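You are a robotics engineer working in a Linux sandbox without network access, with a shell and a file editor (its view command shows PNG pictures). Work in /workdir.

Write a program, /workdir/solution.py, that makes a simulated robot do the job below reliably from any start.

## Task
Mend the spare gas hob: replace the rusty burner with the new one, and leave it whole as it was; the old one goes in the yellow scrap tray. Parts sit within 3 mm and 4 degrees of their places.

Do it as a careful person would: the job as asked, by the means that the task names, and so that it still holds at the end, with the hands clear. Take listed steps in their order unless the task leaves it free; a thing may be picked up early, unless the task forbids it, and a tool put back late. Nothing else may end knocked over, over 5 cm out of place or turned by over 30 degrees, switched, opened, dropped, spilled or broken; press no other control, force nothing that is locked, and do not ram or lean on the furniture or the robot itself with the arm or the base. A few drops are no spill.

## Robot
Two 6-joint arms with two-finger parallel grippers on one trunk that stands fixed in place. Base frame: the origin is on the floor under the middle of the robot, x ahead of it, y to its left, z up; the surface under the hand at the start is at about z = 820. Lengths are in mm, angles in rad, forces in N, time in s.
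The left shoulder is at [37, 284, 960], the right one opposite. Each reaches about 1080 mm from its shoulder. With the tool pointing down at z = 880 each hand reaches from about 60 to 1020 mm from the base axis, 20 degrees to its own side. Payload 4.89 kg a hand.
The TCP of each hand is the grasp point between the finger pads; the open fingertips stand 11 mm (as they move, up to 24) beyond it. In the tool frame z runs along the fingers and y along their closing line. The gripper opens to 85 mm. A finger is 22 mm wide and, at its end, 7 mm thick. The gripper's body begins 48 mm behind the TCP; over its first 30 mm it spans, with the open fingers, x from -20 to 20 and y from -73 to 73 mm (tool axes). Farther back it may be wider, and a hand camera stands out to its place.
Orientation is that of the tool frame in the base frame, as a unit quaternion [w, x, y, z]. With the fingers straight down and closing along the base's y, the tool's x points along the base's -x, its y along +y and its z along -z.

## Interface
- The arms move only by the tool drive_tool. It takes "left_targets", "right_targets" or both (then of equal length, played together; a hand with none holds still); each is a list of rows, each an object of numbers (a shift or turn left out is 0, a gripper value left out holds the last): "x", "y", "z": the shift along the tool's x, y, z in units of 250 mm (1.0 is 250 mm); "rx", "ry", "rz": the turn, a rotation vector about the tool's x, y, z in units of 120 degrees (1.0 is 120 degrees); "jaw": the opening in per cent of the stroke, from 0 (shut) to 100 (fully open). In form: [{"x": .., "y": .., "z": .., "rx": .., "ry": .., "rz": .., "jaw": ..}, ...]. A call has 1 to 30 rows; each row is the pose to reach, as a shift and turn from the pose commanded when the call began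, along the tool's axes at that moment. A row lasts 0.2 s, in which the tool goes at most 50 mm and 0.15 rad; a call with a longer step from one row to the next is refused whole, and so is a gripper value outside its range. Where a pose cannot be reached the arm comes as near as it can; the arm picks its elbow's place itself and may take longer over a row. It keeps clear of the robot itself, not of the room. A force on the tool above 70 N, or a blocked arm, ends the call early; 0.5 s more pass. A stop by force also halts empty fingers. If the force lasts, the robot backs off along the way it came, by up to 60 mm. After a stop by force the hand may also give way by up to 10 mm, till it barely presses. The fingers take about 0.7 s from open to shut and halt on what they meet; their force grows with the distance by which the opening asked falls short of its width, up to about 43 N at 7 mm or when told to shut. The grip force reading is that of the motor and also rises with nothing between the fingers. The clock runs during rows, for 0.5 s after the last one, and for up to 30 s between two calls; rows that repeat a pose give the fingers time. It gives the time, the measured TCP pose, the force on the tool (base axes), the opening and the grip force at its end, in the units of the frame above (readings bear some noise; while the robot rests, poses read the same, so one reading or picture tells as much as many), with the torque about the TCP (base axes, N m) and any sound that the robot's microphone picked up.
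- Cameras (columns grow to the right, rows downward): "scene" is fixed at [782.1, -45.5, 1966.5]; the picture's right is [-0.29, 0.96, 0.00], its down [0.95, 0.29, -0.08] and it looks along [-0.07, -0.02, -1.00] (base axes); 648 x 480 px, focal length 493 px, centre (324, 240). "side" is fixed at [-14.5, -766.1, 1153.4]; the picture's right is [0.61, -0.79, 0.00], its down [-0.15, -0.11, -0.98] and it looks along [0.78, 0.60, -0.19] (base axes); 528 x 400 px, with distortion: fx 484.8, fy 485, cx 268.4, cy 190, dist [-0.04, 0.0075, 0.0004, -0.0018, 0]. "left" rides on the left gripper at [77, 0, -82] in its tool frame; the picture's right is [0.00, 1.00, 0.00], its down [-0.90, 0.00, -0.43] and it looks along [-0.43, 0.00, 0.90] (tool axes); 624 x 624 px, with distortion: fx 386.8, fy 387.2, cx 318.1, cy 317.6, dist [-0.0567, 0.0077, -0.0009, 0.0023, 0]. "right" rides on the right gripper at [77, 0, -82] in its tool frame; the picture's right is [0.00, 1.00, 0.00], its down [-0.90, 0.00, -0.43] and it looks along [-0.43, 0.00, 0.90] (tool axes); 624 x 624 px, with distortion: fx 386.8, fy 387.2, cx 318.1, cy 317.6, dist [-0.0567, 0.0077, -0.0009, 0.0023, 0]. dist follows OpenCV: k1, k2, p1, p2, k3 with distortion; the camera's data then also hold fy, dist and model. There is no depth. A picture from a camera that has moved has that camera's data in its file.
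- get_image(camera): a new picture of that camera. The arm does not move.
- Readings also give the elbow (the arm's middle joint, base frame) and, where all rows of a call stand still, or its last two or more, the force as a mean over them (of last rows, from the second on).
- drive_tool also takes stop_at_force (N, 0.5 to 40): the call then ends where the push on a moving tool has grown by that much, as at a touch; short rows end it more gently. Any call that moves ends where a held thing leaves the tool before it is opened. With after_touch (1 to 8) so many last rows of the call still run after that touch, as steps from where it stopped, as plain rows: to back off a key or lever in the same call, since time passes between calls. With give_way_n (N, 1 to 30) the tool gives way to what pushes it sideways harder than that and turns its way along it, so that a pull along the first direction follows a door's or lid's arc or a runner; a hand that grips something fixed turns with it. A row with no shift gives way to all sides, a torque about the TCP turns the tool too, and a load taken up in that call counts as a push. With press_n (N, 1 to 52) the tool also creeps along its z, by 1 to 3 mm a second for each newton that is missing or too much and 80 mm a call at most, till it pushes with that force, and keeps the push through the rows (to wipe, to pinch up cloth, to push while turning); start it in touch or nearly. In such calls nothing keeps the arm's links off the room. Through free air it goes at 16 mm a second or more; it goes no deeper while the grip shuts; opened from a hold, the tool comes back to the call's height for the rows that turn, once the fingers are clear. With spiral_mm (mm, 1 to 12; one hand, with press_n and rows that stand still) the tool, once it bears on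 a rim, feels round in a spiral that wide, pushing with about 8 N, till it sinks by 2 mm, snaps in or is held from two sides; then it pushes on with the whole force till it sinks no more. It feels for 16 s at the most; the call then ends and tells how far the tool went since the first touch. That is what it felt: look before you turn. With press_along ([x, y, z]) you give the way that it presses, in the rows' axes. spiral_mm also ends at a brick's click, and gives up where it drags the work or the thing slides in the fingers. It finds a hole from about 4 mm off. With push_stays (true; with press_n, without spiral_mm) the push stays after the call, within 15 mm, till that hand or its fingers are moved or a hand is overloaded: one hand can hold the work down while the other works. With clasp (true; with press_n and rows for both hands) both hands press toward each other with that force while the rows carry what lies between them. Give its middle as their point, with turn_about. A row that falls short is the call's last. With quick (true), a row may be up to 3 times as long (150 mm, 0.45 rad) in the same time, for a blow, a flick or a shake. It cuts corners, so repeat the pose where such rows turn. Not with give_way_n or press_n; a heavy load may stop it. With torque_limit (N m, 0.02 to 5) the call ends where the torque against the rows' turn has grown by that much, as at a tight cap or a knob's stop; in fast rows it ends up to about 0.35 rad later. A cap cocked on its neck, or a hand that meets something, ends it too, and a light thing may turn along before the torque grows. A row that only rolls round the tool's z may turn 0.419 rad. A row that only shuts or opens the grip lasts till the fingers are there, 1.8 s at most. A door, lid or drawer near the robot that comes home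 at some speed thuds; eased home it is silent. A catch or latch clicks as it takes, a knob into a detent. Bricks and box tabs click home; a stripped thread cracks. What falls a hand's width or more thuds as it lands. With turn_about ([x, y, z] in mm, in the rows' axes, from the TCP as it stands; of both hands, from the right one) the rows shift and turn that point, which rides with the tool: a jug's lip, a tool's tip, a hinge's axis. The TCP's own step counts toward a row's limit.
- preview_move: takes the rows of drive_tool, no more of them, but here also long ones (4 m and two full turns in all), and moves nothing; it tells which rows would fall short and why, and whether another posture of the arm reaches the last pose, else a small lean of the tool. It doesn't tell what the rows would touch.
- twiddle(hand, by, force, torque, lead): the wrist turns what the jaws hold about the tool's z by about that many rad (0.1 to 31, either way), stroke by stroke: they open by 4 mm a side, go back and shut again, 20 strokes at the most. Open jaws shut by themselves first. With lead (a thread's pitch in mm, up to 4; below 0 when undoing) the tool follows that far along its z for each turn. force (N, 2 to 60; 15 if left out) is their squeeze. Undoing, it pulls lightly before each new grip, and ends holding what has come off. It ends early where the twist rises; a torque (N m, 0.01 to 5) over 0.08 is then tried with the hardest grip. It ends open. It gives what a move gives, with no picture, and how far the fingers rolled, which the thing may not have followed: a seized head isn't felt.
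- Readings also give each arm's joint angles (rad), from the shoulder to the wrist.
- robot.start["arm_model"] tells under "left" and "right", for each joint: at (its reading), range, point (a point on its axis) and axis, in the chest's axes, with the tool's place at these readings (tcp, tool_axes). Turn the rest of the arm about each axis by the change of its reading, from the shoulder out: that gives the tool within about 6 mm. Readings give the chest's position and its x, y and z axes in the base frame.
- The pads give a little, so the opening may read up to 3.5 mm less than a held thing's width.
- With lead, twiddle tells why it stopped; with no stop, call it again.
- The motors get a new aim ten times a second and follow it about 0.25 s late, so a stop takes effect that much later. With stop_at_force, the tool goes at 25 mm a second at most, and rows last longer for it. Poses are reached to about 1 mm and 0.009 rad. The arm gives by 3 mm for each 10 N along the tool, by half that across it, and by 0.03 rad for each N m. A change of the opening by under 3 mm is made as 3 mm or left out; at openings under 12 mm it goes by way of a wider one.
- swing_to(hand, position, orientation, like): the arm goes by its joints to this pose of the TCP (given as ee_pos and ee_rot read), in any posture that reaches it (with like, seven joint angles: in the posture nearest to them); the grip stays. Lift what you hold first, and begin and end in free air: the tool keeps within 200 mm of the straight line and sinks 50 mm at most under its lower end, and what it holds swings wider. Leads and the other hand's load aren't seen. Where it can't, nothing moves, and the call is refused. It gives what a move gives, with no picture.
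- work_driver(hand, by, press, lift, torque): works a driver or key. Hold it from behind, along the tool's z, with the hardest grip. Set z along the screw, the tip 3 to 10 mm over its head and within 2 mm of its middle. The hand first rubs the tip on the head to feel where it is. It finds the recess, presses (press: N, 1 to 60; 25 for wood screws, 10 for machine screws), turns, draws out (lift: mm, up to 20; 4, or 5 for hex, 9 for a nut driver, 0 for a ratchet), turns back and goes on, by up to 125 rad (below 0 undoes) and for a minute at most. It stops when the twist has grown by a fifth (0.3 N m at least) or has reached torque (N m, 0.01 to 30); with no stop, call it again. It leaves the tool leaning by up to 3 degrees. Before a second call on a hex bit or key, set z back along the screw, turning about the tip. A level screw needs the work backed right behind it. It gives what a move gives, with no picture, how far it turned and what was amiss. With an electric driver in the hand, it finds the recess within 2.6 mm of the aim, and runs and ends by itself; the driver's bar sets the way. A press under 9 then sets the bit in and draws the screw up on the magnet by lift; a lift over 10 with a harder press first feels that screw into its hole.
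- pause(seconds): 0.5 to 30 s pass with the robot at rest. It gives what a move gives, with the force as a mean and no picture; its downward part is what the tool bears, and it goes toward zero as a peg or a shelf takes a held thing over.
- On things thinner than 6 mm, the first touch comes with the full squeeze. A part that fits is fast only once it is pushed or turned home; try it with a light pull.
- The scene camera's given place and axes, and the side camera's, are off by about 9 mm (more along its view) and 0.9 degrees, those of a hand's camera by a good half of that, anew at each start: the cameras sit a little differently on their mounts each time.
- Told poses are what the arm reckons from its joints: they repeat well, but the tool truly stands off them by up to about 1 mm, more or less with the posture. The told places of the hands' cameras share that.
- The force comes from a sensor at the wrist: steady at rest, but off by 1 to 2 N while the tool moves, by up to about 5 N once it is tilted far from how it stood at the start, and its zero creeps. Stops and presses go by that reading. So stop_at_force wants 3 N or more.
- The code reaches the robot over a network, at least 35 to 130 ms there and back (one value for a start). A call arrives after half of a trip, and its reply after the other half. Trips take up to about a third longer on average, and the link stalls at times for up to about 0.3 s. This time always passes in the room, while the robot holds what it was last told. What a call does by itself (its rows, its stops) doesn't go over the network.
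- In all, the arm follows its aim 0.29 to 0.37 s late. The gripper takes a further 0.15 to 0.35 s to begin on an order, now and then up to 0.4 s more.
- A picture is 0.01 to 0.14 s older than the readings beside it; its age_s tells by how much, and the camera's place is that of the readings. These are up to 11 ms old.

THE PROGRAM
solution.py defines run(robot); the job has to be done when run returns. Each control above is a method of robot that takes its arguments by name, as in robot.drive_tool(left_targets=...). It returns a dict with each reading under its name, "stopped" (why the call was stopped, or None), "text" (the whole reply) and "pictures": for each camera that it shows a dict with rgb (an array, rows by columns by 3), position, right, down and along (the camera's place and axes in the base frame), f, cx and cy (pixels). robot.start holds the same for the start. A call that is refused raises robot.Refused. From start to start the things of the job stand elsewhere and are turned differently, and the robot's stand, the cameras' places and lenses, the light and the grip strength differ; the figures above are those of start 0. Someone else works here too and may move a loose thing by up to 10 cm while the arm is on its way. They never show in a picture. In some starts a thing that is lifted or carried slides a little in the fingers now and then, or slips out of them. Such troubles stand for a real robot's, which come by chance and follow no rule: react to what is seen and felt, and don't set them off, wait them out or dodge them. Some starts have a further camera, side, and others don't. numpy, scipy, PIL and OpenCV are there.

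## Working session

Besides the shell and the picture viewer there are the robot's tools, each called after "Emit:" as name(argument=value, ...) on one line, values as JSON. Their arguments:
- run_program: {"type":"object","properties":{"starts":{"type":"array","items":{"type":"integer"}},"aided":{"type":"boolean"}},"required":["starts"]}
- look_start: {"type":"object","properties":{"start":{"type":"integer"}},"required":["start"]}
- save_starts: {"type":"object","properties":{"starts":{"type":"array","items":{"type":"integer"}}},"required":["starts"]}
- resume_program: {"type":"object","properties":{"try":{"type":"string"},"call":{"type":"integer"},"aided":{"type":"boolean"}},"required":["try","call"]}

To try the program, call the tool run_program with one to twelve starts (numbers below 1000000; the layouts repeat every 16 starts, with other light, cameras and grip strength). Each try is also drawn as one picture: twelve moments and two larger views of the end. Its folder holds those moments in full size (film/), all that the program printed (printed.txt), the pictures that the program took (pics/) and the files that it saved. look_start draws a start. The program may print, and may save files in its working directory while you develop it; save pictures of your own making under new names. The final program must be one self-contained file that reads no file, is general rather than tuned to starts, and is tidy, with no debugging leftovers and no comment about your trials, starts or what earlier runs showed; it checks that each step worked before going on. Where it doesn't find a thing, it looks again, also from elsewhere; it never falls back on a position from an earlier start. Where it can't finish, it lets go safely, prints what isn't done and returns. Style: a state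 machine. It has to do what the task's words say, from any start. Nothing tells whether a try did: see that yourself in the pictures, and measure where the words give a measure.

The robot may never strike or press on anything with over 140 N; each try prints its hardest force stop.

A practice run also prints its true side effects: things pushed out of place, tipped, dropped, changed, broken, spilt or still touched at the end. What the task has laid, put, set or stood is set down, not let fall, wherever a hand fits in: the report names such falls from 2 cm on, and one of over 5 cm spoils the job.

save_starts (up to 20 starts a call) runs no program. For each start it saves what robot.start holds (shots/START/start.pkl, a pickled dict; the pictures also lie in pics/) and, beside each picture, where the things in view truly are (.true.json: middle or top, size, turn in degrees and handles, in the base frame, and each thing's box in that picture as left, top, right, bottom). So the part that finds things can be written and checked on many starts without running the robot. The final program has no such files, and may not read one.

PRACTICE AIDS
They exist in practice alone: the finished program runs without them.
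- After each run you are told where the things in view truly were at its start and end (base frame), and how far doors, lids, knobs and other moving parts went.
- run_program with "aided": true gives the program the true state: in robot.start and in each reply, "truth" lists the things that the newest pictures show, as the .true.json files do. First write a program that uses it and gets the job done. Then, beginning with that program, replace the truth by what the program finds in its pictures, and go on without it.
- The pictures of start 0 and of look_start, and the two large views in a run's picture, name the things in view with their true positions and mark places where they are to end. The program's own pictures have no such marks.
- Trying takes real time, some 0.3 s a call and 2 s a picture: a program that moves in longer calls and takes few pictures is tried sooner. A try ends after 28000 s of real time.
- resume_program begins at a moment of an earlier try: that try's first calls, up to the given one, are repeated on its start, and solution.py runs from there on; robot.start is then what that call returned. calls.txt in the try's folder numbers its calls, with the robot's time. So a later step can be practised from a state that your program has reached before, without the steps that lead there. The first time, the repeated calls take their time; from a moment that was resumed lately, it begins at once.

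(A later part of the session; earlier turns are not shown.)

```bash
cd /workdir/dev; cat src/b_vision.py
```

```text
# ------------------------------------------------------------------------- pictures

# Per colour, the bounds of log(red / green), of log(green / blue) and of the
# brightness (1 is white), each as (lowest, highest).
COLOURS = {
    "red": ((0.55, 3.0), (-0.25, 0.45), (0.05, 1.0)),
    "gold": ((0.08, 0.42), (0.6, 3.0), (0.08, 1.0)),
    "yellow": ((0.02, 0.33), (0.6, 3.0), (0.15, 1.0)),
    "beech": ((0.15, 0.45), (0.3, 0.9), (0.2, 1.0)),
    "rust": ((0.35, 0.85), (0.25, 0.8), (0.05, 0.7)),
    "slate": ((-0.2, 0.05), (-0.25, 0.02), (0.05, 0.55)),
    "iron": ((-0.1, 0.1), (-0.12, 0.1), (0.0, 0.36)),
    "steel": ((-0.07, 0.07), (-0.07, 0.08), (0.3, 1.0)),
    "paper": ((-0.06, 0.1), (-0.04, 0.18), (0.3, 1.0)),
}


@dataclass
class Camera:
    """What has been learnt about a camera: how it really sits on its mount, and its colour cast."""
    name: str
    mount: np.ndarray = field(default_factory=pose)
    cast: np.ndarray = field(default_factory=lambda: np.zeros(2))


def sample(image, pixels):
    pixels = np.asarray(pixels, np.float32)
    found = cv2.remap(image, pixels.reshape(len(pixels), -1, 2), None, cv2.INTER_LINEAR)
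    return found.reshape(pixels.shape[:-1] + image.shape[2:])


class View:
    """One picture, freed of distortion. For a hand's camera, `tool` and `width` tell where the fingers are."""

    def __init__(self, camera, picture, tool=None, width=None):
        self.camera, self.tool, self.width = camera, tool, width
        self.focal = np.array([picture["f"], picture.get("fy") or picture["f"]], np.float32)
        self.centre = np.array([picture["cx"], picture["cy"]], np.float32)
        self.rgb = np.ascontiguousarray(picture["rgb"], np.uint8)
        self.valid = np.ones(self.rgb.shape[:2], np.uint8)
        if picture.get("dist") is not None:
            lens = np.array([[self.focal[0], 0, self.centre[0]], [0, self.focal[1], self.centre[1]], [0, 0, 1]], float)
            maps = cv2.initUndistortRectifyMap(lens, np.array(picture["dist"], float), None, lens,
                                               self.valid.shape[::-1], cv2.CV_32FC1)
            self.rgb = cv2.remap(self.rgb, *maps, cv2.INTER_CUBIC, borderMode=cv2.BORDER_REPLICATE)
            self.valid = cv2.remap(self.valid, *maps, cv2.INTER_NEAREST)
        axes = np.array([picture[key] for key in ("right", "down", "along")], float).T
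        self.told = pose(picture["position"], np.degrees(Rotation.from_matrix(axes).as_rotvec()))
        self.maps = {}

    @property
    def pose(self):
        return self.told @ self.camera.mount

    def pixels(self, points):
        """Where points, given in the camera's frame, appear."""
        return points[..., :2] / np.maximum(points[..., 2:], 5) * self.focal + self.centre

    def cached(self, key, make):
        key = (key, self.camera.mount.tobytes(), self.camera.cast.tobytes())
        if key not in self.maps:
            self.maps[key] = make()
        return self.maps[key]

    def unmasked(self):
        """1 where the picture shows something other than the hand's own fingers."""
        def make():
            mask = self.valid.copy()
            for low, high in finger_boxes(self.width) if self.tool is not None else ():
                corners = self.pixels(apply(inv(self.pose) @ self.tool, grid(*zip(low, high))))
                cv2.fillConvexPoly(mask, cv2.convexHull(corners.astype(np.int32)), 0)
            return cv2.erode(mask, np.ones((9, 9), np.uint8), borderValue=0).astype(np.float32)
        return self.cached("mask", make)

    @cached_property
    def tensor(self):
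        """The colour gradient's tensor (xx, xy, yy), in units of the picture's grain."""
        image = cv2.GaussianBlur(np.sqrt(self.rgb.astype(np.float32) + 4), (0, 0), 0.8)
        across, down = cv2.Sobel(image, -1, 1, 0) / 8, cv2.Sobel(image, -1, 0, 1) / 8
        tensor = np.stack([(across * across).sum(-1), (across * down).sum(-1), (down * down).sum(-1)], -1)
        return tensor / np.float32(0.006 + 4 * np.median(tensor[..., 0] + tensor[..., 2]))

    @cached_property
    def ridges(self):
        """Thin edges, as the cosine and sine of twice their normal's angle, weighted by their contrast."""
        xx, xy, yy = np.moveaxis(self.tensor, -1, 0)
        angle, energy = np.arctan2(2 * xy, xx - yy) / 2, xx + yy
        normal = np.stack([np.cos(angle), np.sin(angle)], -1)
        here = np.moveaxis(np.indices(energy.shape)[::-1], 0, -1)
        crest = (energy >= sample(energy, here + normal)) & (energy > sample(energy, here - normal))
        return np.stack([xx - yy, 2 * xy], -1) * (crest * energy / (energy + 1) ** 2)[..., None]

    def flow(self, blur):
        """The edges spread over about `blur` pixels."""
        blur = 1.3 ** round(math.log(max(blur, 0.8), 1.3))

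        def make():
            spread = cv2.GaussianBlur(self.ridges * self.unmasked()[..., None], (0, 0), blur) * 2.5 * blur
            return spread / np.sqrt(1 + (spread ** 2).sum(-1, keepdims=True))
        return self.cached(blur, make)

    @cached_property
    def hues(self):
        image = cv2.GaussianBlur(self.rgb.astype(np.float32), (0, 0), 1.2)
        return np.dstack([-np.diff(np.log(image + 3), axis=-1), image.max(-1) / 255])

    def likeness(self, colour):
        """How well each pixel has this colour, from 0 to 1."""
        def make():
            low, high = np.transpose(COLOURS[colour])
            hues = self.hues - (*self.camera.cast, 0)
            beyond = np.maximum(np.maximum(low - hues, hues - high), 0) / 0.05
            return (np.exp(-(beyond ** 2).sum(-1)) * self.unmasked()).astype(np.float32)
        return self.cached(colour, make)

    def project_edges(self, local, edges):
        """The pixels and image normals of edges whose shape has the pose `local` in the camera's frame."""
        at = self.pixels(apply(local, edges[..., 0, :]))
        along = unit(self.pixels(apply(local, edges[..., 0, :] + 0.5 * edges[..., 1, :])) - at)
        return at, np.stack([along[..., 1], -along[..., 0]], -1)

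    def edge_match(self, local, edges, blur):
        """For a stack of poses in the camera's frame, how well the edges agree, give or take `blur` mm."""
        at, normal = self.project_edges(local, edges)
        flow = sample(self.flow(blur * self.focal[0] / norm(position(local).mean(0))), at)
        u, v = normal[..., 0], normal[..., 1]
        return (flow[..., 0] * (u * u - v * v) + flow[..., 1] * 2 * u * v).mean(1)

    def nearest_edges(self, at, normal, reach):
        """For each pixel, the offset along its normal to the best edge within reach, and that edge's weight."""
        offsets = np.arange(-reach - 0.25, reach + 0.3, 0.25)
        xx, xy, yy = np.moveaxis(sample(self.tensor, at[:, None] + offsets[:, None] * normal[:, None]), -1, 0)
        u, v = normal[:, :1], normal[:, 1:]
        across = np.maximum(xx * u * u + 2 * xy * u * v + yy * v * v, 0)
        smooth = cv2.GaussianBlur(np.sqrt(across), (9, 1), 2, borderType=cv2.BORDER_REPLICATE)
        crest = (smooth > np.roll(smooth, 1, 1)) & (smooth >= np.roll(smooth, -1, 1)) & (np.abs(offsets) <= reach)
        weight = crest * across / (across + 1 + 4 * (xx + yy - across))
        best = (weight * across ** 0.15 * np.exp(-(offsets / reach) ** 2)).argmax(1)
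        return offsets[best], weight[np.arange(len(at)), best]


# ------------------------------------------------------------------------ the world

@dataclass(eq=False)
class Body:
    name: str
    shape: Shape
    pose: np.ndarray = None
    seat_turn: float = 0.0

    def distance(self, points):
        result = norm(points - position(self.pose), axis=-1) - self.shape.radius
        near = result < 100
        result[near] = self.shape.distance(apply(inv(self.pose), points[near]))
        return result


class Relief:
    """A map of the heights of all that stands on the worktop."""
    CELL, LOW, SIZE = 3.0, np.array([200.0, -1200.0]), (400, 800)

    def __init__(self, world, skip=()):
        self.heights = np.full(self.SIZE, world.table, np.float32)
        for body in world.others(skip):
            skin = apply(body.pose, body.shape.skin)
            np.maximum.at(self.heights, self.cells(skin), skin[:, 2])
        self.heights = cv2.morphologyEx(self.heights, cv2.MORPH_CLOSE, np.ones((3, 3), np.uint8))

    def cells(self, points):
        index = np.clip(((points[..., :2] - self.LOW) / self.CELL).astype(int), 0, np.subtract(self.SIZE, 1))
        return index[..., 0], index[..., 1]

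    def rest(self, shape, poses, detail=200):
        """A stack of poses, each let down or lifted till the shape touches what is under it."""
        rises = []
        for some in np.array_split(poses, 1 + len(poses) * detail // 1000000):
            skin = apply(some, shape.skin[:detail])
            rises.append((self.heights[self.cells(skin)] - skin[..., 2]).max(-1))
        return shifted(Z, np.concatenate(rises)) @ poses


class World:
    """Where the things of the job are believed to be; a thing not yet found has no pose."""
    NOMINAL_TABLE = 820.0
    ROOM_BEHIND_HOB = 45

    def __init__(self):
        self.hob = Body("gas hob", hob_shape())
        self.tray = Body("scrap tray", tray_shape())
        self.leaflet = Body("leaflet", leaflet_shape())
        self.block = Body("wooden block", block_shape())
        self.old = Body("rusty burner", burner_shape("rust"))
        self.new = Body("new burner", burner_shape("slate"))
        self.bowl = Body("drip bowl", bowl_shape())
        self.cap = Body("flame cap", cap_shape())
        self.support = Body("pan support", support_shape())
        self.parts = [self.old, self.new, self.bowl, self.cap, self.support]
        self.bodies = [self.hob, self.tray, self.leaflet, self.block] + self.parts

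    @property
    def top(self):
        """The frame at the middle of the hob's top."""
        return self.hob.pose @ shifted(Z, -self.hob.shape.seat)

    @property
    def table(self):
        return self.NOMINAL_TABLE if self.hob.pose is None else position(self.top)[2] - HOB_HEIGHT

    def seat(self, part):
        return self.top @ shifted(Z, part.shape.seat) @ turned(Z, part.seat_turn)

    def is_seated(self, part, slack=1.0):
        if part.pose is None:
            return False
        off = inv(self.seat(part)) @ part.pose
        askew = abs(wrap(heading(off), part.shape.period)) if part.shape.period else 0
        return max(norm(position(off)[:2]) / 2.1, abs(position(off)[2]) / 2.2, tilt(off) / 3.2, askew / 2.5) < slack

    def seated(self, skip=()):
        return [part for part in self.parts if part not in skip and self.is_seated(part, 1.5)]

    def move_hob(self, where):
        for body in self.seated():
            body.pose = where @ inv(self.hob.pose) @ body.pose
        self.hob.pose = where

    def others(self, skip=()):
        return [body for body in self.bodies if body.pose is not None and body not in skip]

    def distance(self, points, skip=()):
        """Signed distance from the things, from the worktop and from the wall behind the hob."""
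        found = [points[..., 2] - self.table] + [body.distance(points) for body in self.others(skip)]
        if self.hob.pose is not None:
            found.append(HOB_HALF + self.ROOM_BEHIND_HOB - (points - position(self.top)) @ self.top[:3, 0])
        return np.min(found, 0)

    def clearance(self, tools, width, skip=()):
        """The room that the hand has at each of these poses."""
        centres, radii = hand_points(round(width))
        return (self.distance(apply(tools, centres), skip) - radii).min(-1)

    def in_sight(self, body, where, view, points):
        """Which of a body's points, were it at `where`, the view would show."""
        eye = position(view.pose)
        spots = apply(where, points)
        seen = sample(view.unmasked(), view.pixels(apply(inv(view.pose), spots))) > 0.9
        for other in [Body(body.name, body.shape, where)] + self.others([body]):
            toward, apart = unit(eye - spots), position(other.pose) - spots
            depth = (apart * toward).sum(-1)
            asked = seen & (norm(apart - np.maximum(depth, 0)[:, None] * toward, axis=-1) < other.shape.radius)
            if asked.any():
                length = min(depth[asked].max() + other.shape.radius, norm(eye - position(where)) * 0.8)
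                seen[asked] = ~hidden(other.distance, spots[asked], toward[asked], length)
        return seen

    def edges_in_sight(self, body, where, view):
        edges = body.shape.edges
        sight = unit(position(inv(where) @ view.pose) - edges[:, 0])
        edges = edges[(np.abs((sight * edges[:, 2]).sum(-1)) < 0.045) & (np.abs((sight * edges[:, 1]).sum(-1)) < 0.97)]
        return edges[self.in_sight(body, where, view, edges[:, 0])]


# ------------------------------------------------------------------ fitting shapes
# A freedom gives, for the three shifts and three turns of a thing, how far each may
# plausibly be from the guess.

FREE = np.array([20, 20, 20, 30, 30, 30.0])
FLAT = np.array([20, 20, 0.3, 0.1, 0.1, 30.0])
STANDING = np.array([20, 20, 5, 0.1, 0.1, 30.0])
NEAR = np.array([2, 2, 2, 3, 3, 3.0])
HELD_ACROSS = np.array([2.5, 0.4, 3, 0.5, 5, 0.5])
HELD_AT_EDGE = np.array([2.5, 1, 3, 5, 5, 2.5])
SURE, FOUND, HINT = 0.55, 0.4, 0.2      # levels of agreement between a shape and the pictures


def nudged(poses, steps, frame=None):
    """Poses changed by (shift, turn) along the axes of `frame`, or about their own origins."""
    frame = pose(position(poses)) if frame is None else frame
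    return frame @ pose(steps[..., :3], steps[..., 3:]) @ inv(frame) @ poses


def match(shape, views, poses, blur):
    """A quick score for many poses: how well edges and colour agree, give or take `blur` mm."""
    scores = np.zeros(len(poses))
    edges, patches = shape.templates
    for view, first in itertools.product(views, range(0, len(poses), 4000)):
        some = slice(first, first + 4000)
        local = (inv(view.pose) @ poses[some]).astype(np.float32)
        side = (position(inv(local)) @ SIGHT_LINES.T).argmax(1)
        scores[some] += view.edge_match(local, edges[side], blur)
        scores[some] += 0.5 * sample(view.likeness(shape.colour), view.pixels(apply(local, patches[side]))).mean(1)
    return scores


def climb(score, seeds, spread, blur, frame=None):
    """The best few poses that a random uphill search on score(poses, blur) reaches from the best seeds."""
    poses, scores = seeds, score(seeds, blur)
    for count in (48, 24, 12, 4):
        poses = poses[np.argsort(-scores)[:count]]
        for size in (1, 0.7, 0.5, 0.35):
            steps = RANDOM.normal(size=(len(poses), 30, 6)) * spread * blur * size
            steps[:, 0] = 0
            tries = nudged(poses[:, None], steps, frame)
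            scores = score(tries.reshape(-1, 4, 4), blur).reshape(len(poses), -1)
            poses, scores = tries[np.arange(len(poses)), scores.argmax(1)], scores.max(1)
        blur = max(blur * 0.55, 0.6)
    return poses


def adjust(tracks, relative, freedom, reaches, start=None):
    """The unknowns that lay edges best on the pictures, by robust least squares.

    A track is (view, edges), and relative(unknowns) gives for each track the pose
    of its shape in the camera's frame. The reaches are in pixels.
    """
    def pixels(unknowns):
        return [view.pixels(apply(local, edges[:, 0])) for (view, edges), local in zip(tracks, relative(unknowns))]

    unknowns = np.zeros(len(freedom)) if start is None else start
    for reach in reaches:
        here = pixels(unknowns)
        moved = [pixels(unknowns + 0.01 * step) for step in np.eye(len(freedom))]
        stiffness, pull = np.diag(freedom ** -2.0), -unknowns / freedom ** 2
        for index, ((view, edges), local) in enumerate(zip(tracks, relative(unknowns))):
            if len(edges):
                at, normal = view.project_edges(local, edges)
                offset, weight = view.nearest_edges(at, normal, reach)
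                weight = weight / (1 + (2.5 * offset / reach) ** 2)
                slopes = np.array([((other[index] - here[index]) * normal).sum(-1) / 0.01 for other in moved])
                stiffness, pull = stiffness + (slopes * weight) @ slopes.T, pull + (slopes * weight) @ offset
        unknowns = unknowns + np.linalg.solve(stiffness, pull)
    return unknowns


def refine(world, body, guess, views, freedom, frame=None, riders=(), reaches=(4, 3, 3, 2.5, 2, 2, 2, 2)):
    """The exact pose near a good guess. Riders are bodies that move with this one and help to find it."""
    links = [(other, inv(body.pose) @ other.pose) for other in riders] + [(body, pose())]
    pairs = [(view, other, link) for view in views for other, link in links]
    tracks = [(view, world.edges_in_sight(other, guess @ link, view)) for view, other, link in pairs]
    steps = adjust(tracks, lambda x: [inv(view.pose) @ nudged(guess, x, frame) @ link for view, _, link in pairs],
                   freedom, reaches)
    return nudged(guess, steps, frame)


def agreement(world, body, where, views):
    """From 0 to 1, how much of the edges and colour that the body would show at `where` is really there."""
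    edges_found, edges_due, colour_found, colour_due = 0, 10, 0, 3
    for view in views:
        local = inv(view.pose) @ where
        edges = world.edges_in_sight(body, where, view)
        patches = body.shape.skin[:150][world.in_sight(body, where, view, body.shape.skin[:150])]
        if len(edges) and len(patches):
            offset, weight = view.nearest_edges(*view.project_edges(local, edges), 2.5)
            edges_found += (np.minimum(weight * 1.5, 1) * np.exp(-(offset / 1.5) ** 2)).sum()
            colour_found += sample(view.likeness(body.shape.colour), view.pixels(apply(local, patches))).sum()
            edges_due, colour_due = edges_due + len(edges), colour_due + len(patches)
    return edges_found / edges_due * math.sqrt(colour_found / colour_due)


@dataclass(order=True)
class Fit:
    score: float
    pose: np.ndarray = field(compare=False)


def best_of(world, body, guesses, views, freedom, **options):
    """The best fit near any of the guesses. Of the turns that look alike, it has the one last believed."""
    fits = [refine(world, body, guess, views, freedom, **options) for guess in guesses]
    best = max(Fit(agreement(world, body, fit, views), fit) for fit in fits)
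    if body.pose is not None:
        twist, period = heading(inv(body.pose) @ best.pose), body.shape.period
        best.pose = best.pose @ turned(Z, (wrap(twist, period) if period else 0) - twist)
    return best


def best_fit(world, body, seeds, views, freedom, blur):
    """The best fit that grows from seeds of which one is right to within about `blur` mm."""
    spread = np.minimum(freedom / 10, 1) * np.repeat([1, math.degrees(1.5 / body.shape.radius)], 3)
    return best_of(world, body, climb(partial(match, body.shape, views), seeds, spread, blur), views, freedom)


def held_fit(world, part, view, pinch, freedom):
    """The fit of a part that may have slid or swung in the fingers, which pinch it at the frame `pinch`."""
    kept = best_of(world, part, [part.pose], [view], np.minimum(freedom, (0.4, 0.4, 0.4, 1, 1, 1)), frame=pinch)
    guesses = list(nudged(part.pose, np.outer((0, 3, 6, 9), (0, 0, 1, 0, 0, 0)), pinch))
    edges = world.edges_in_sight(part, part.pose, view)[::2].astype(np.float32)
    if len(edges):
        steps = RANDOM.normal(size=(8000, 6)) * freedom * RANDOM.uniform(0, 3, (8000, 6))
        steps[:, 2] = np.abs(steps[:, 2])
        guesses += list(climb(lambda poses, blur: view.edge_match((inv(view.pose) @ poses).astype(np.float32), edges, blur),
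                              nudged(part.pose, steps, pinch), freedom / 6, 2.5, pinch))
    slid = best_of(world, part, guesses, [view], freedom, frame=pinch, reaches=(7, 5, 4, 3, 2.5, 2, 2, 2))
    return slid if slid.score > max(kept.score + 0.04, HINT) else kept


def sweep(world, body, views, centre, half, leans=(0,)):
    """The best fit anywhere within `half` of the centre, lying on what is there."""
    shape = body.shape
    step = float(np.clip(shape.radius / 6, 6, 18))
    swing = math.degrees(1.5 * step / shape.radius)
    span = min(shape.period, 180 if shape.period == 180 else 90) / 2
    spins = turned(Z, np.arange(-span, span, swing) if span else [0])
    ways = [(lean, way) for lean in leans for way in np.linspace(0, 360, 1 + round(360 * math.sin(math.radians(lean)) / swing), endpoint=False)]
    lean, way = np.transpose(ways)
    stances = ((turned(Z, way) @ turned(Y, lean) @ turned(Z, -way))[:, None] @ spins).reshape(-1, 4, 4)
    spots = grid(*[np.arange(c - h, c + h + 1, step) for c, h in zip(centre, np.broadcast_to(half, 2))], [0])
    seeds = (pose(spots)[:, None] @ stances).reshape(-1, 4, 4)
    if body in world.parts:
        seeds = Relief(world, [body]).rest(shape, seeds, 120)
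    else:
        seeds = shifted(Z, world.table + shape.half[2]) @ seeds
        seeds = seeds[world.distance(position(seeds), [body] + world.parts) > 8]
    freedom = FREE if len(leans) > 1 else STANDING if body in world.parts else FLAT
    return best_fit(world, body, seeds, views, freedom, 0.7 * step)


def calibrate(world, camera, views, hob_freedom):
    """Find together how a hand's camera sits on its mount and where the whole hob is."""
    guess = world.hob.pose
    freedom = np.concatenate([(6, 6, 6, 0.7, 0.7, 0.7), hob_freedom])
    unknowns = np.zeros(12)
    for bodies, reaches in (([world.hob], (18, 14, 10, 8, 6, 4, 3)), ([world.hob] + world.seated(), (3, 3, 2.5, 2, 2, 2))):
        pairs = [(view, inv(world.hob.pose) @ body.pose) for view in views for body in bodies]
        tracks = [(view, world.edges_in_sight(body, body.pose, view)) for view in views for body in bodies]

        def relative(x):
            return [inv(view.told @ pose(x[:3], x[3:6])) @ nudged(guess, x[6:]) @ link for view, link in pairs]
        unknowns = adjust(tracks, relative, freedom, reaches, unknowns)
        camera.mount = pose(unknowns[:3], unknowns[3:6])
        world.move_hob(nudged(guess, unknowns[6:]))


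def balance(world, camera, views):
    """Take a camera's colour cast from the steel of the drip bowl."""
    hues = []
    for view in views:
        skin = world.bowl.shape.skin[:500]
        skin = skin[world.in_sight(world.bowl, world.bowl.pose, view, skin)]
        if len(skin):
            hues += list(sample(view.hues, view.pixels(apply(inv(view.pose) @ world.bowl.pose, skin))))
    hues = [hue[:2] for hue in hues if 0.2 < hue[2] < 0.93]
    if len(hues) > 20:
        camera.cast = np.clip(np.median(hues, 0), -0.2, 0.2)
```

```bash
cd /workdir/dev; cat src/c_arm.py
```

```text
# -------------------------------------------------------------------------- the arms

DOWN = turned(Y, 180)
HAND_CAMERA = np.array([77.0, 0, -82])
FULLY_OPEN = 85.0


class Mishap(Exception):
    """A step didn't go as planned; what it dealt with has to be looked at anew."""


class Arm:
    """One arm with its hand and camera. All moves are given as poses of the TCP in the base frame."""
    REACH, WRIST, OFFSET, LINK = 807, 242.1, 134, 100

    def __init__(self, robot, side):
        self.robot, self.side = robot, side
        self.sign = 1 if side == "left" else -1
        self.base = np.add(robot.start["chest position"], robot.start["arm_model"][side]["point"][0])
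        self.home = pose((440, 400 * self.sign, 1130)) @ DOWN
        self.camera = Camera(side)
        self.read(robot.start)

    def read(self, reply):
        w, x, y, z = reply[f"{self.side}_ee_rot"]
        self.tool = pose(reply[f"{self.side}_ee_pos"], np.degrees(Rotation.from_quat([x, y, z, w]).as_rotvec()))
        self.width = float(np.clip(reply[f"{self.side}_grip_width"], 0, FULLY_OPEN))
        return reply

    def picture(self):
        self.wait(0.5)
        return View(self.camera, self.robot.get_image(camera=self.side)["pictures"][self.side], self.tool, self.width)

    def wait(self, seconds):
        self.read(self.robot.pause(seconds=seconds))

    def posture(self, tools):
        """For each pose the angles (azimuth, lean away, lean aside, roll), and the arm's outer joint."""
        wrist = position(tools) - self.WRIST * tools[..., :3, 2]
        x, y, _ = (wrist - self.base).T
        out = np.maximum(np.hypot(x, y), self.OFFSET + 1)
        azimuth = np.degrees(np.arctan2(y, x) + self.sign * np.arcsin(self.OFFSET / out))
        local = turned(Z, -azimuth) @ tools @ DOWN
        angles = np.stack([azimuth, -np.degrees(np.arctan2(local[:, 0, 2], local[:, 2, 2])),
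                           -np.degrees(np.arcsin(np.clip(local[:, 1, 2], -1, 1))),
                           np.degrees(np.arctan2(local[:, 1, 0], local[:, 1, 1]))], -1)
        joint = wrist - self.LINK * (turned(Z, azimuth) @ turned(Y, -angles[:, 1]))[:, :3, 0]
        return angles, joint

    @staticmethod
    def oriented(angles):
        azimuth, away, aside, roll = np.transpose(angles)
        return turned(Z, azimuth) @ turned(Y, -away) @ turned(X, aside) @ turned(Z, roll) @ DOWN

    def strain(self, tools):
        """How awkward each pose is for the arm; infinite where it can't be taken."""
        angles, joint = self.posture(tools)
        _, away, aside, roll = angles.T
        stretch = np.sqrt(np.maximum(((joint - self.base) ** 2).sum(-1) - self.OFFSET ** 2, 0))
        able = ((stretch < self.REACH) & (stretch > 230) & (np.abs(roll) < 165) & (np.abs(aside) < 62)
                & (away > -45) & (away < 72) & (joint[:, 2] > World.NOMINAL_TABLE + 65))
        return np.where(able, np.abs(roll) / 90 + np.maximum(stretch - self.REACH + 25, 0) / 25, np.inf)

    def blend(self, start, goal, via=()):
        """Closely spaced poses from start to goal, along straight lines through the points `via`."""
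        angles = self.posture(np.array([start, goal]))[0]
        corners = np.array([position(start), *via, position(goal)])
        along = np.concatenate([[0], np.cumsum(norm(np.diff(corners, axis=0), axis=1) + 1e-3)])
        share = np.linspace(0, 1, 2 + int(max(along[-1] / 10, np.abs(angles[1] - angles[0]).max() / 3)))
        points = np.stack([np.interp(share * along[-1], along, axis) for axis in corners.T], -1)
        return pose(points) @ self.oriented(angles[0] + np.outer(share, angles[1] - angles[0]))

    def drive(self, targets, jaw=None, **options):
        """Play one call's rows. Gives why the call was stopped, or None."""
        rows = []
        for step in inv(self.tool) @ np.array(targets):
            values = np.concatenate([position(step) / 250, rotation_vector(step) / 120])
            rows.append(dict(zip(("x", "y", "z", "rx", "ry", "rz"), values.tolist())))
            if jaw is not None:
                rows[-1]["jaw"] = float(np.clip(100 * jaw / FULLY_OPEN, 0, 100))
        try:
            return self.read(self.robot.drive_tool(**{f"{self.side}_targets": rows}, **options))["stopped"]
        except self.robot.Refused as refusal:
            raise Mishap(f"a move was refused: {refusal}") from refusal

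    def pace(self, path, speed):
        """The rows that run through the path's poses at a speed in mm/s, starting and ending gently."""
        path = np.concatenate([[self.tool], path])
        steps = inv(path[:-1]) @ path[1:]
        spans = np.maximum(norm(position(steps), axis=1) / (0.2 * speed),
                           norm(rotation_vector(steps), axis=1) / min(0.07 * speed, 7.5)) + 1e-6
        ends = np.cumsum(spans)
        ramp = np.array([0.5] + [1] * max(math.ceil(ends[-1]) - 1, 0) + [0.5])
        times = np.cumsum(ramp) / ramp.sum() * ends[-1]
        index = np.minimum(np.searchsorted(ends, times), len(steps) - 1)
        share = 1 - (ends[index] - times)[:, None] / spans[index, None]
        return path[index] @ pose(position(steps)[index] * share, rotation_vector(steps)[index] * share)

    def follow(self, path, speed, jaw=None):
        """Go through free air along the path."""
        rows = self.pace(path, speed)
        for some in np.array_split(rows, math.ceil(len(rows) / 28)):
            stopped = self.drive([*some, some[-1]], jaw)
            if stopped:
                raise Mishap(stopped)
            distance, angle = difference(self.tool, some[-1])
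            if distance > 10 or angle > 4:
                raise Mishap(f"the {self.side} arm fell short of a pose")

    def move(self, target, speed=100, jaw=None):
        self.follow([target], speed, jaw)

    def align(self, target):
        """Take a nearby pose as exactly as the arm can."""
        for _ in range(3):
            distance, angle = difference(self.tool, target)
            if distance > 0.55 or angle > 0.4:
                self.move(target, 50)

    def feel(self, path, force, speed):
        """Go slowly along the path. Gives whether the hand or its load touched something on the way."""
        rows = self.pace(path, speed)
        for some in np.array_split(rows, math.ceil(len(rows) / 30)):
            stopped = self.drive(some, stop_at_force=force)
            if stopped:
                if "left the tool" in stopped:
                    raise Mishap(stopped)
                return True
        return False

    def set_jaw(self, width):
        self.drive([self.tool] * 4, width)


# ------------------------------------------------------------------------- planning

def route(world, arm, goal, load=None, held=None):
    """A low path to above the goal on which the hand and its load clear everything, or None."""
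    skip = [load] if load else []
    cargo = apply(held, load.shape.skin[:700]) if load else None

    def lack(tools):
        missing = (6 if load else 18) - np.minimum(*[world.clearance(tools, w, skip) for w in widths])
        if load:
            missing = np.maximum(missing, load.shape.gap - world.distance(apply(tools, cargo), skip).min(-1))
        return missing

    widths = (arm.width, arm.width if load else FULLY_OPEN)
    start, end = position(arm.tool), position(goal)
    middle, aside = (start + end) / 2, unit(np.cross(Z, end - start))
    detours = [[]] + [[middle + side * aside] for side in (-45, 45, -100, 100)]
    detours += [[start - back * X, end - back * X] for back in (40, 120)]
    best_cost, best = np.inf, None
    for via in detours:
        path = arm.blend(arm.tool, goal, via)
        strides = norm(np.diff(position(path), axis=0), axis=1)
        if strides.sum() >= best_cost:
            continue
        lift, low = np.zeros(len(path)), np.arange(len(path))
        while len(low) and lift.max() < 300:
            missing = lack(shifted(Z, lift[low]) @ path[low])
            low = low[missing > 0]
            lift[low] += missing[missing > 0] + 1.5
        apart = np.abs(np.subtract.outer(*[np.arange(len(path))] * 2))
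        heights = ((position(path)[:, 2] + lift) - 7 * np.maximum(apart - 2, 0)).max(1)
        path = shifted(Z, heights - position(path)[:, 2]) @ path
        cost = strides.sum() + 4 * (heights.max() - max(start[2], end[2]))
        if not len(low) and cost < best_cost and np.isfinite(arm.strain(path[1:])).all():
            best_cost, best = cost, path
    return best


def look_pose(world, arm, target, roll, lean, distance):
    """A free pose from which the hand's camera sees the target, as near to the wish as can be, or None."""
    options = grid(np.arange(-135, 136, 15), np.arange(0, 51, 5), distance + np.array([-30, 0, 40, 90]))
    azimuth = arm.posture(pose([target]) @ DOWN)[0][0, 0]
    tools = arm.oriented(np.c_[np.full(len(options), azimuth), options[:, 1], 0 * options[:, 1], options[:, 0]])
    aim = math.cos(math.radians(18)) * Z - math.sin(math.radians(18)) * X
    tools = pose(target) @ tools @ pose(-HAND_CAMERA - np.outer(options[:, 2], aim))
    cost = (np.abs(options - (roll, lean, distance)) / (15, 10, 30)).sum(1) + 0.5 * arm.strain(tools)
    for index in np.argsort(cost)[:min(150, np.isfinite(cost).sum())]:
        if world.clearance(tools[index], FULLY_OPEN) > 24:
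            return tools[index]
    return None


@dataclass
class Plan:
    """One move of a part: who takes it how, and where to."""
    cost: float
    arm: Arm
    grip: Grip
    grasp: np.ndarray       # the tool's pose in the part's frame
    depth: float            # how far the fingertips reach past the place where the part is held
    opening: float
    goal: np.ndarray        # the part's pose when it is let go


def hand_penalty(world, part, where, tool, width, opening):
    """What it costs that the hand is short of room to take or leave the part at `where`."""
    def room(tools, jaw):
        centres, radii = hand_points(round(jaw))
        points = apply(tools, centres)
        own = Body(part.name, part.shape, where).distance(points) - radii
        return own.min(), (world.distance(points, [part]) - radii).min()

    opened = min(room(tool @ shifted(Z, [0, -10, -22, -36]), opening))
    shut = min(room(shifted(Z, [0, 15, 35]) @ tool, width)[1], room(tool[None], width + 4)[0])
    if min(opened, shut) < 0.2:
        return np.inf
    return 0.6 * max(4 - opened, 0) + 0.5 * max(1.5 - shut, 0)


def plan_move(world, arm, part, goals, shunned=()):
    """The best way for this arm to bring the part to one of the goals (pose, lean, cost), or None.

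    A goal with a lean has the part let go askew, turned about the fingers' closing line.
    """
    shape = part.shape
    kinds = [(grip, lean, depth, spare, flip) for grip in shape.grips for lean in grip.leans for depth in grip.depths
             for spare in (17, 9) for flip in ((90, -90) if grip.radius else (90,))]
    grasps = np.array([pose((grip.radius, 0, grip.height - shape.seat), flip * Z) @ turned(Y, lean) @ DOWN
                       @ shifted(Z, depth - fingertip(grip.width)) for grip, lean, depth, _, flip in kinds])
    own_costs = np.array([grip.cost + 7 * (1 - depth / grip.depths[0]) + (spare < 17) for grip, _, depth, spare, _ in kinds])
    sides = np.arange(45, 360, 90) if shape.period else np.arange(0, 360, 15)
    ends = np.array([goal @ turned(Z, side) @ turned(X, lean) for goal, lean, _ in goals for side in sides])
    stations = [part.pose @ turned(Z, sides), ends]

    def rough_cost(wheres):
        tools = (wheres[None] @ grasps[:, None]).reshape(-1, 4, 4)
        lean = 180 - tilt(tools)
        cost = np.full(len(tools), np.inf)
        fit = (lean < 72) & (np.abs(tools[:, 2, 1]) < 0.75)
        if fit.any():
            cost[fit] = lean[fit] / 12 + arm.strain(tools[fit]) + 0.5 * arm.strain(shifted(Z, 50) @ tools[fit])
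        return cost.reshape(len(grasps), -1), tools.reshape(len(grasps), -1, 4, 4)

    costs, tools = zip(*map(rough_cost, stations))
    costs[1][:] += np.repeat([cost for _, _, cost in goals], len(sides))
    for tool in shunned:
        near = norm(position(tools[0]) - position(tool), axis=-1) < 12
        costs[0][near & (np.einsum("...ij,ij", tools[0][..., :3, :3], tool[:3, :3]) > 2.85)] += 4
    twist = np.abs(wrap(np.tile(sides, len(goals)) - sides[:, None])) / (25 if shape.period else 100)
    checked = set()
    for _ in range(2500):
        totals = own_costs + costs[0].min(1) + costs[1].min(1)
        kind = totals.argmin()
        if not np.isfinite(totals[kind]):
            break
        first = costs[0][kind].argmin()
        last = (costs[1][kind] + twist[first]).argmin()
        grip, _, depth, spare, _ = kinds[kind]
        opening = min(grip.width + spare, FULLY_OPEN)
        unchecked = [(end, kind, index) for end, index in enumerate((first, last)) if (end, kind, index) not in checked]
        if not unchecked:
            return Plan(totals[kind], arm, grip, turned(Z, sides[first]) @ grasps[kind], depth, opening,
                        ends[last] @ turned(Z, -sides[first]))
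        end, _, index = unchecked[0]
        checked.add(unchecked[0])
        costs[end][kind, index] += hand_penalty(world, part, stations[end][index], tools[end][kind, index], grip.width, opening)
    return None


def free_spots(world, part, wish, count=4):
    """Upright poses (pose, cost) on the hob's top or the worktop where the part is in nothing's way."""
    shape, radius = part.shape, part.shape.half[0]
    top = inv(world.top)
    taken = np.concatenate([apply(top @ body.pose, body.shape.skin[:200])[:, 1] for body in world.others([part])])
    spots = grid(np.arange(-HOB_HALF - 9, HOB_HALF + World.ROOM_BEHIND_HOB - radius - 11, 4),
                 np.arange(taken.min() - 100, taken.max() + 100, 4), [0])
    spots = spots[norm(spots, axis=1) > shape.keep_out + 10]
    beyond_tray = np.abs(apply(inv(world.tray.pose) @ world.top, spots)) - world.tray.shape.half
    spots = spots[norm(np.maximum(beyond_tray[:, :2], 0), axis=1) > radius + 20]
    cost = norm(spots[:, :2] - wish, axis=1) / 25
    for other in world.parts:
        if other is not part and other.pose is not None and not world.is_seated(other, 3):
            there = position(top @ other.pose) * (1, 1, 0)
            cost[norm(spots - there, axis=1) < radius + other.shape.half[0] + 28] = np.inf
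    for end in [world.new.pose] * (part is not world.new) + [world.tray.pose]:
        lane = position(top @ end) * (1, 1, 0)
        off_lane = norm(spots - np.outer(np.clip(spots @ lane / (lane @ lane + 1), 0, 1), lane), axis=1)
        cost += np.maximum(radius + 35 - off_lane, 0) / 12
    relief = Relief(world, [part])
    ground = relief.heights[relief.cells(apply(world.top, spots)[:, None] + circle(shape.footing, 0, 8)[:, 0])]
    on_table = ground.max(1) < world.table + 1.5
    on_hob = (np.abs(ground - position(world.top)[2]) < 1.5).all(1)
    cost[~on_table & ~on_hob] = np.inf
    found = []
    while len(found) < count and np.isfinite(cost.min()):
        index = cost.argmin()
        spot = world.top @ pose(spots[index] + (shape.half[2] - HOB_HEIGHT * on_table[index]) * Z, part.seat_turn * Z)
        if world.distance(apply(shifted(Z, 12) @ spot, shape.skin[:600]), [part]).min() > 11:
            found.append((spot, cost[index]))
            cost[norm(spots - spots[index], axis=1) < 70] = np.inf
        cost[norm(spots - spots[index], axis=1) < 7] = np.inf
    return found
```

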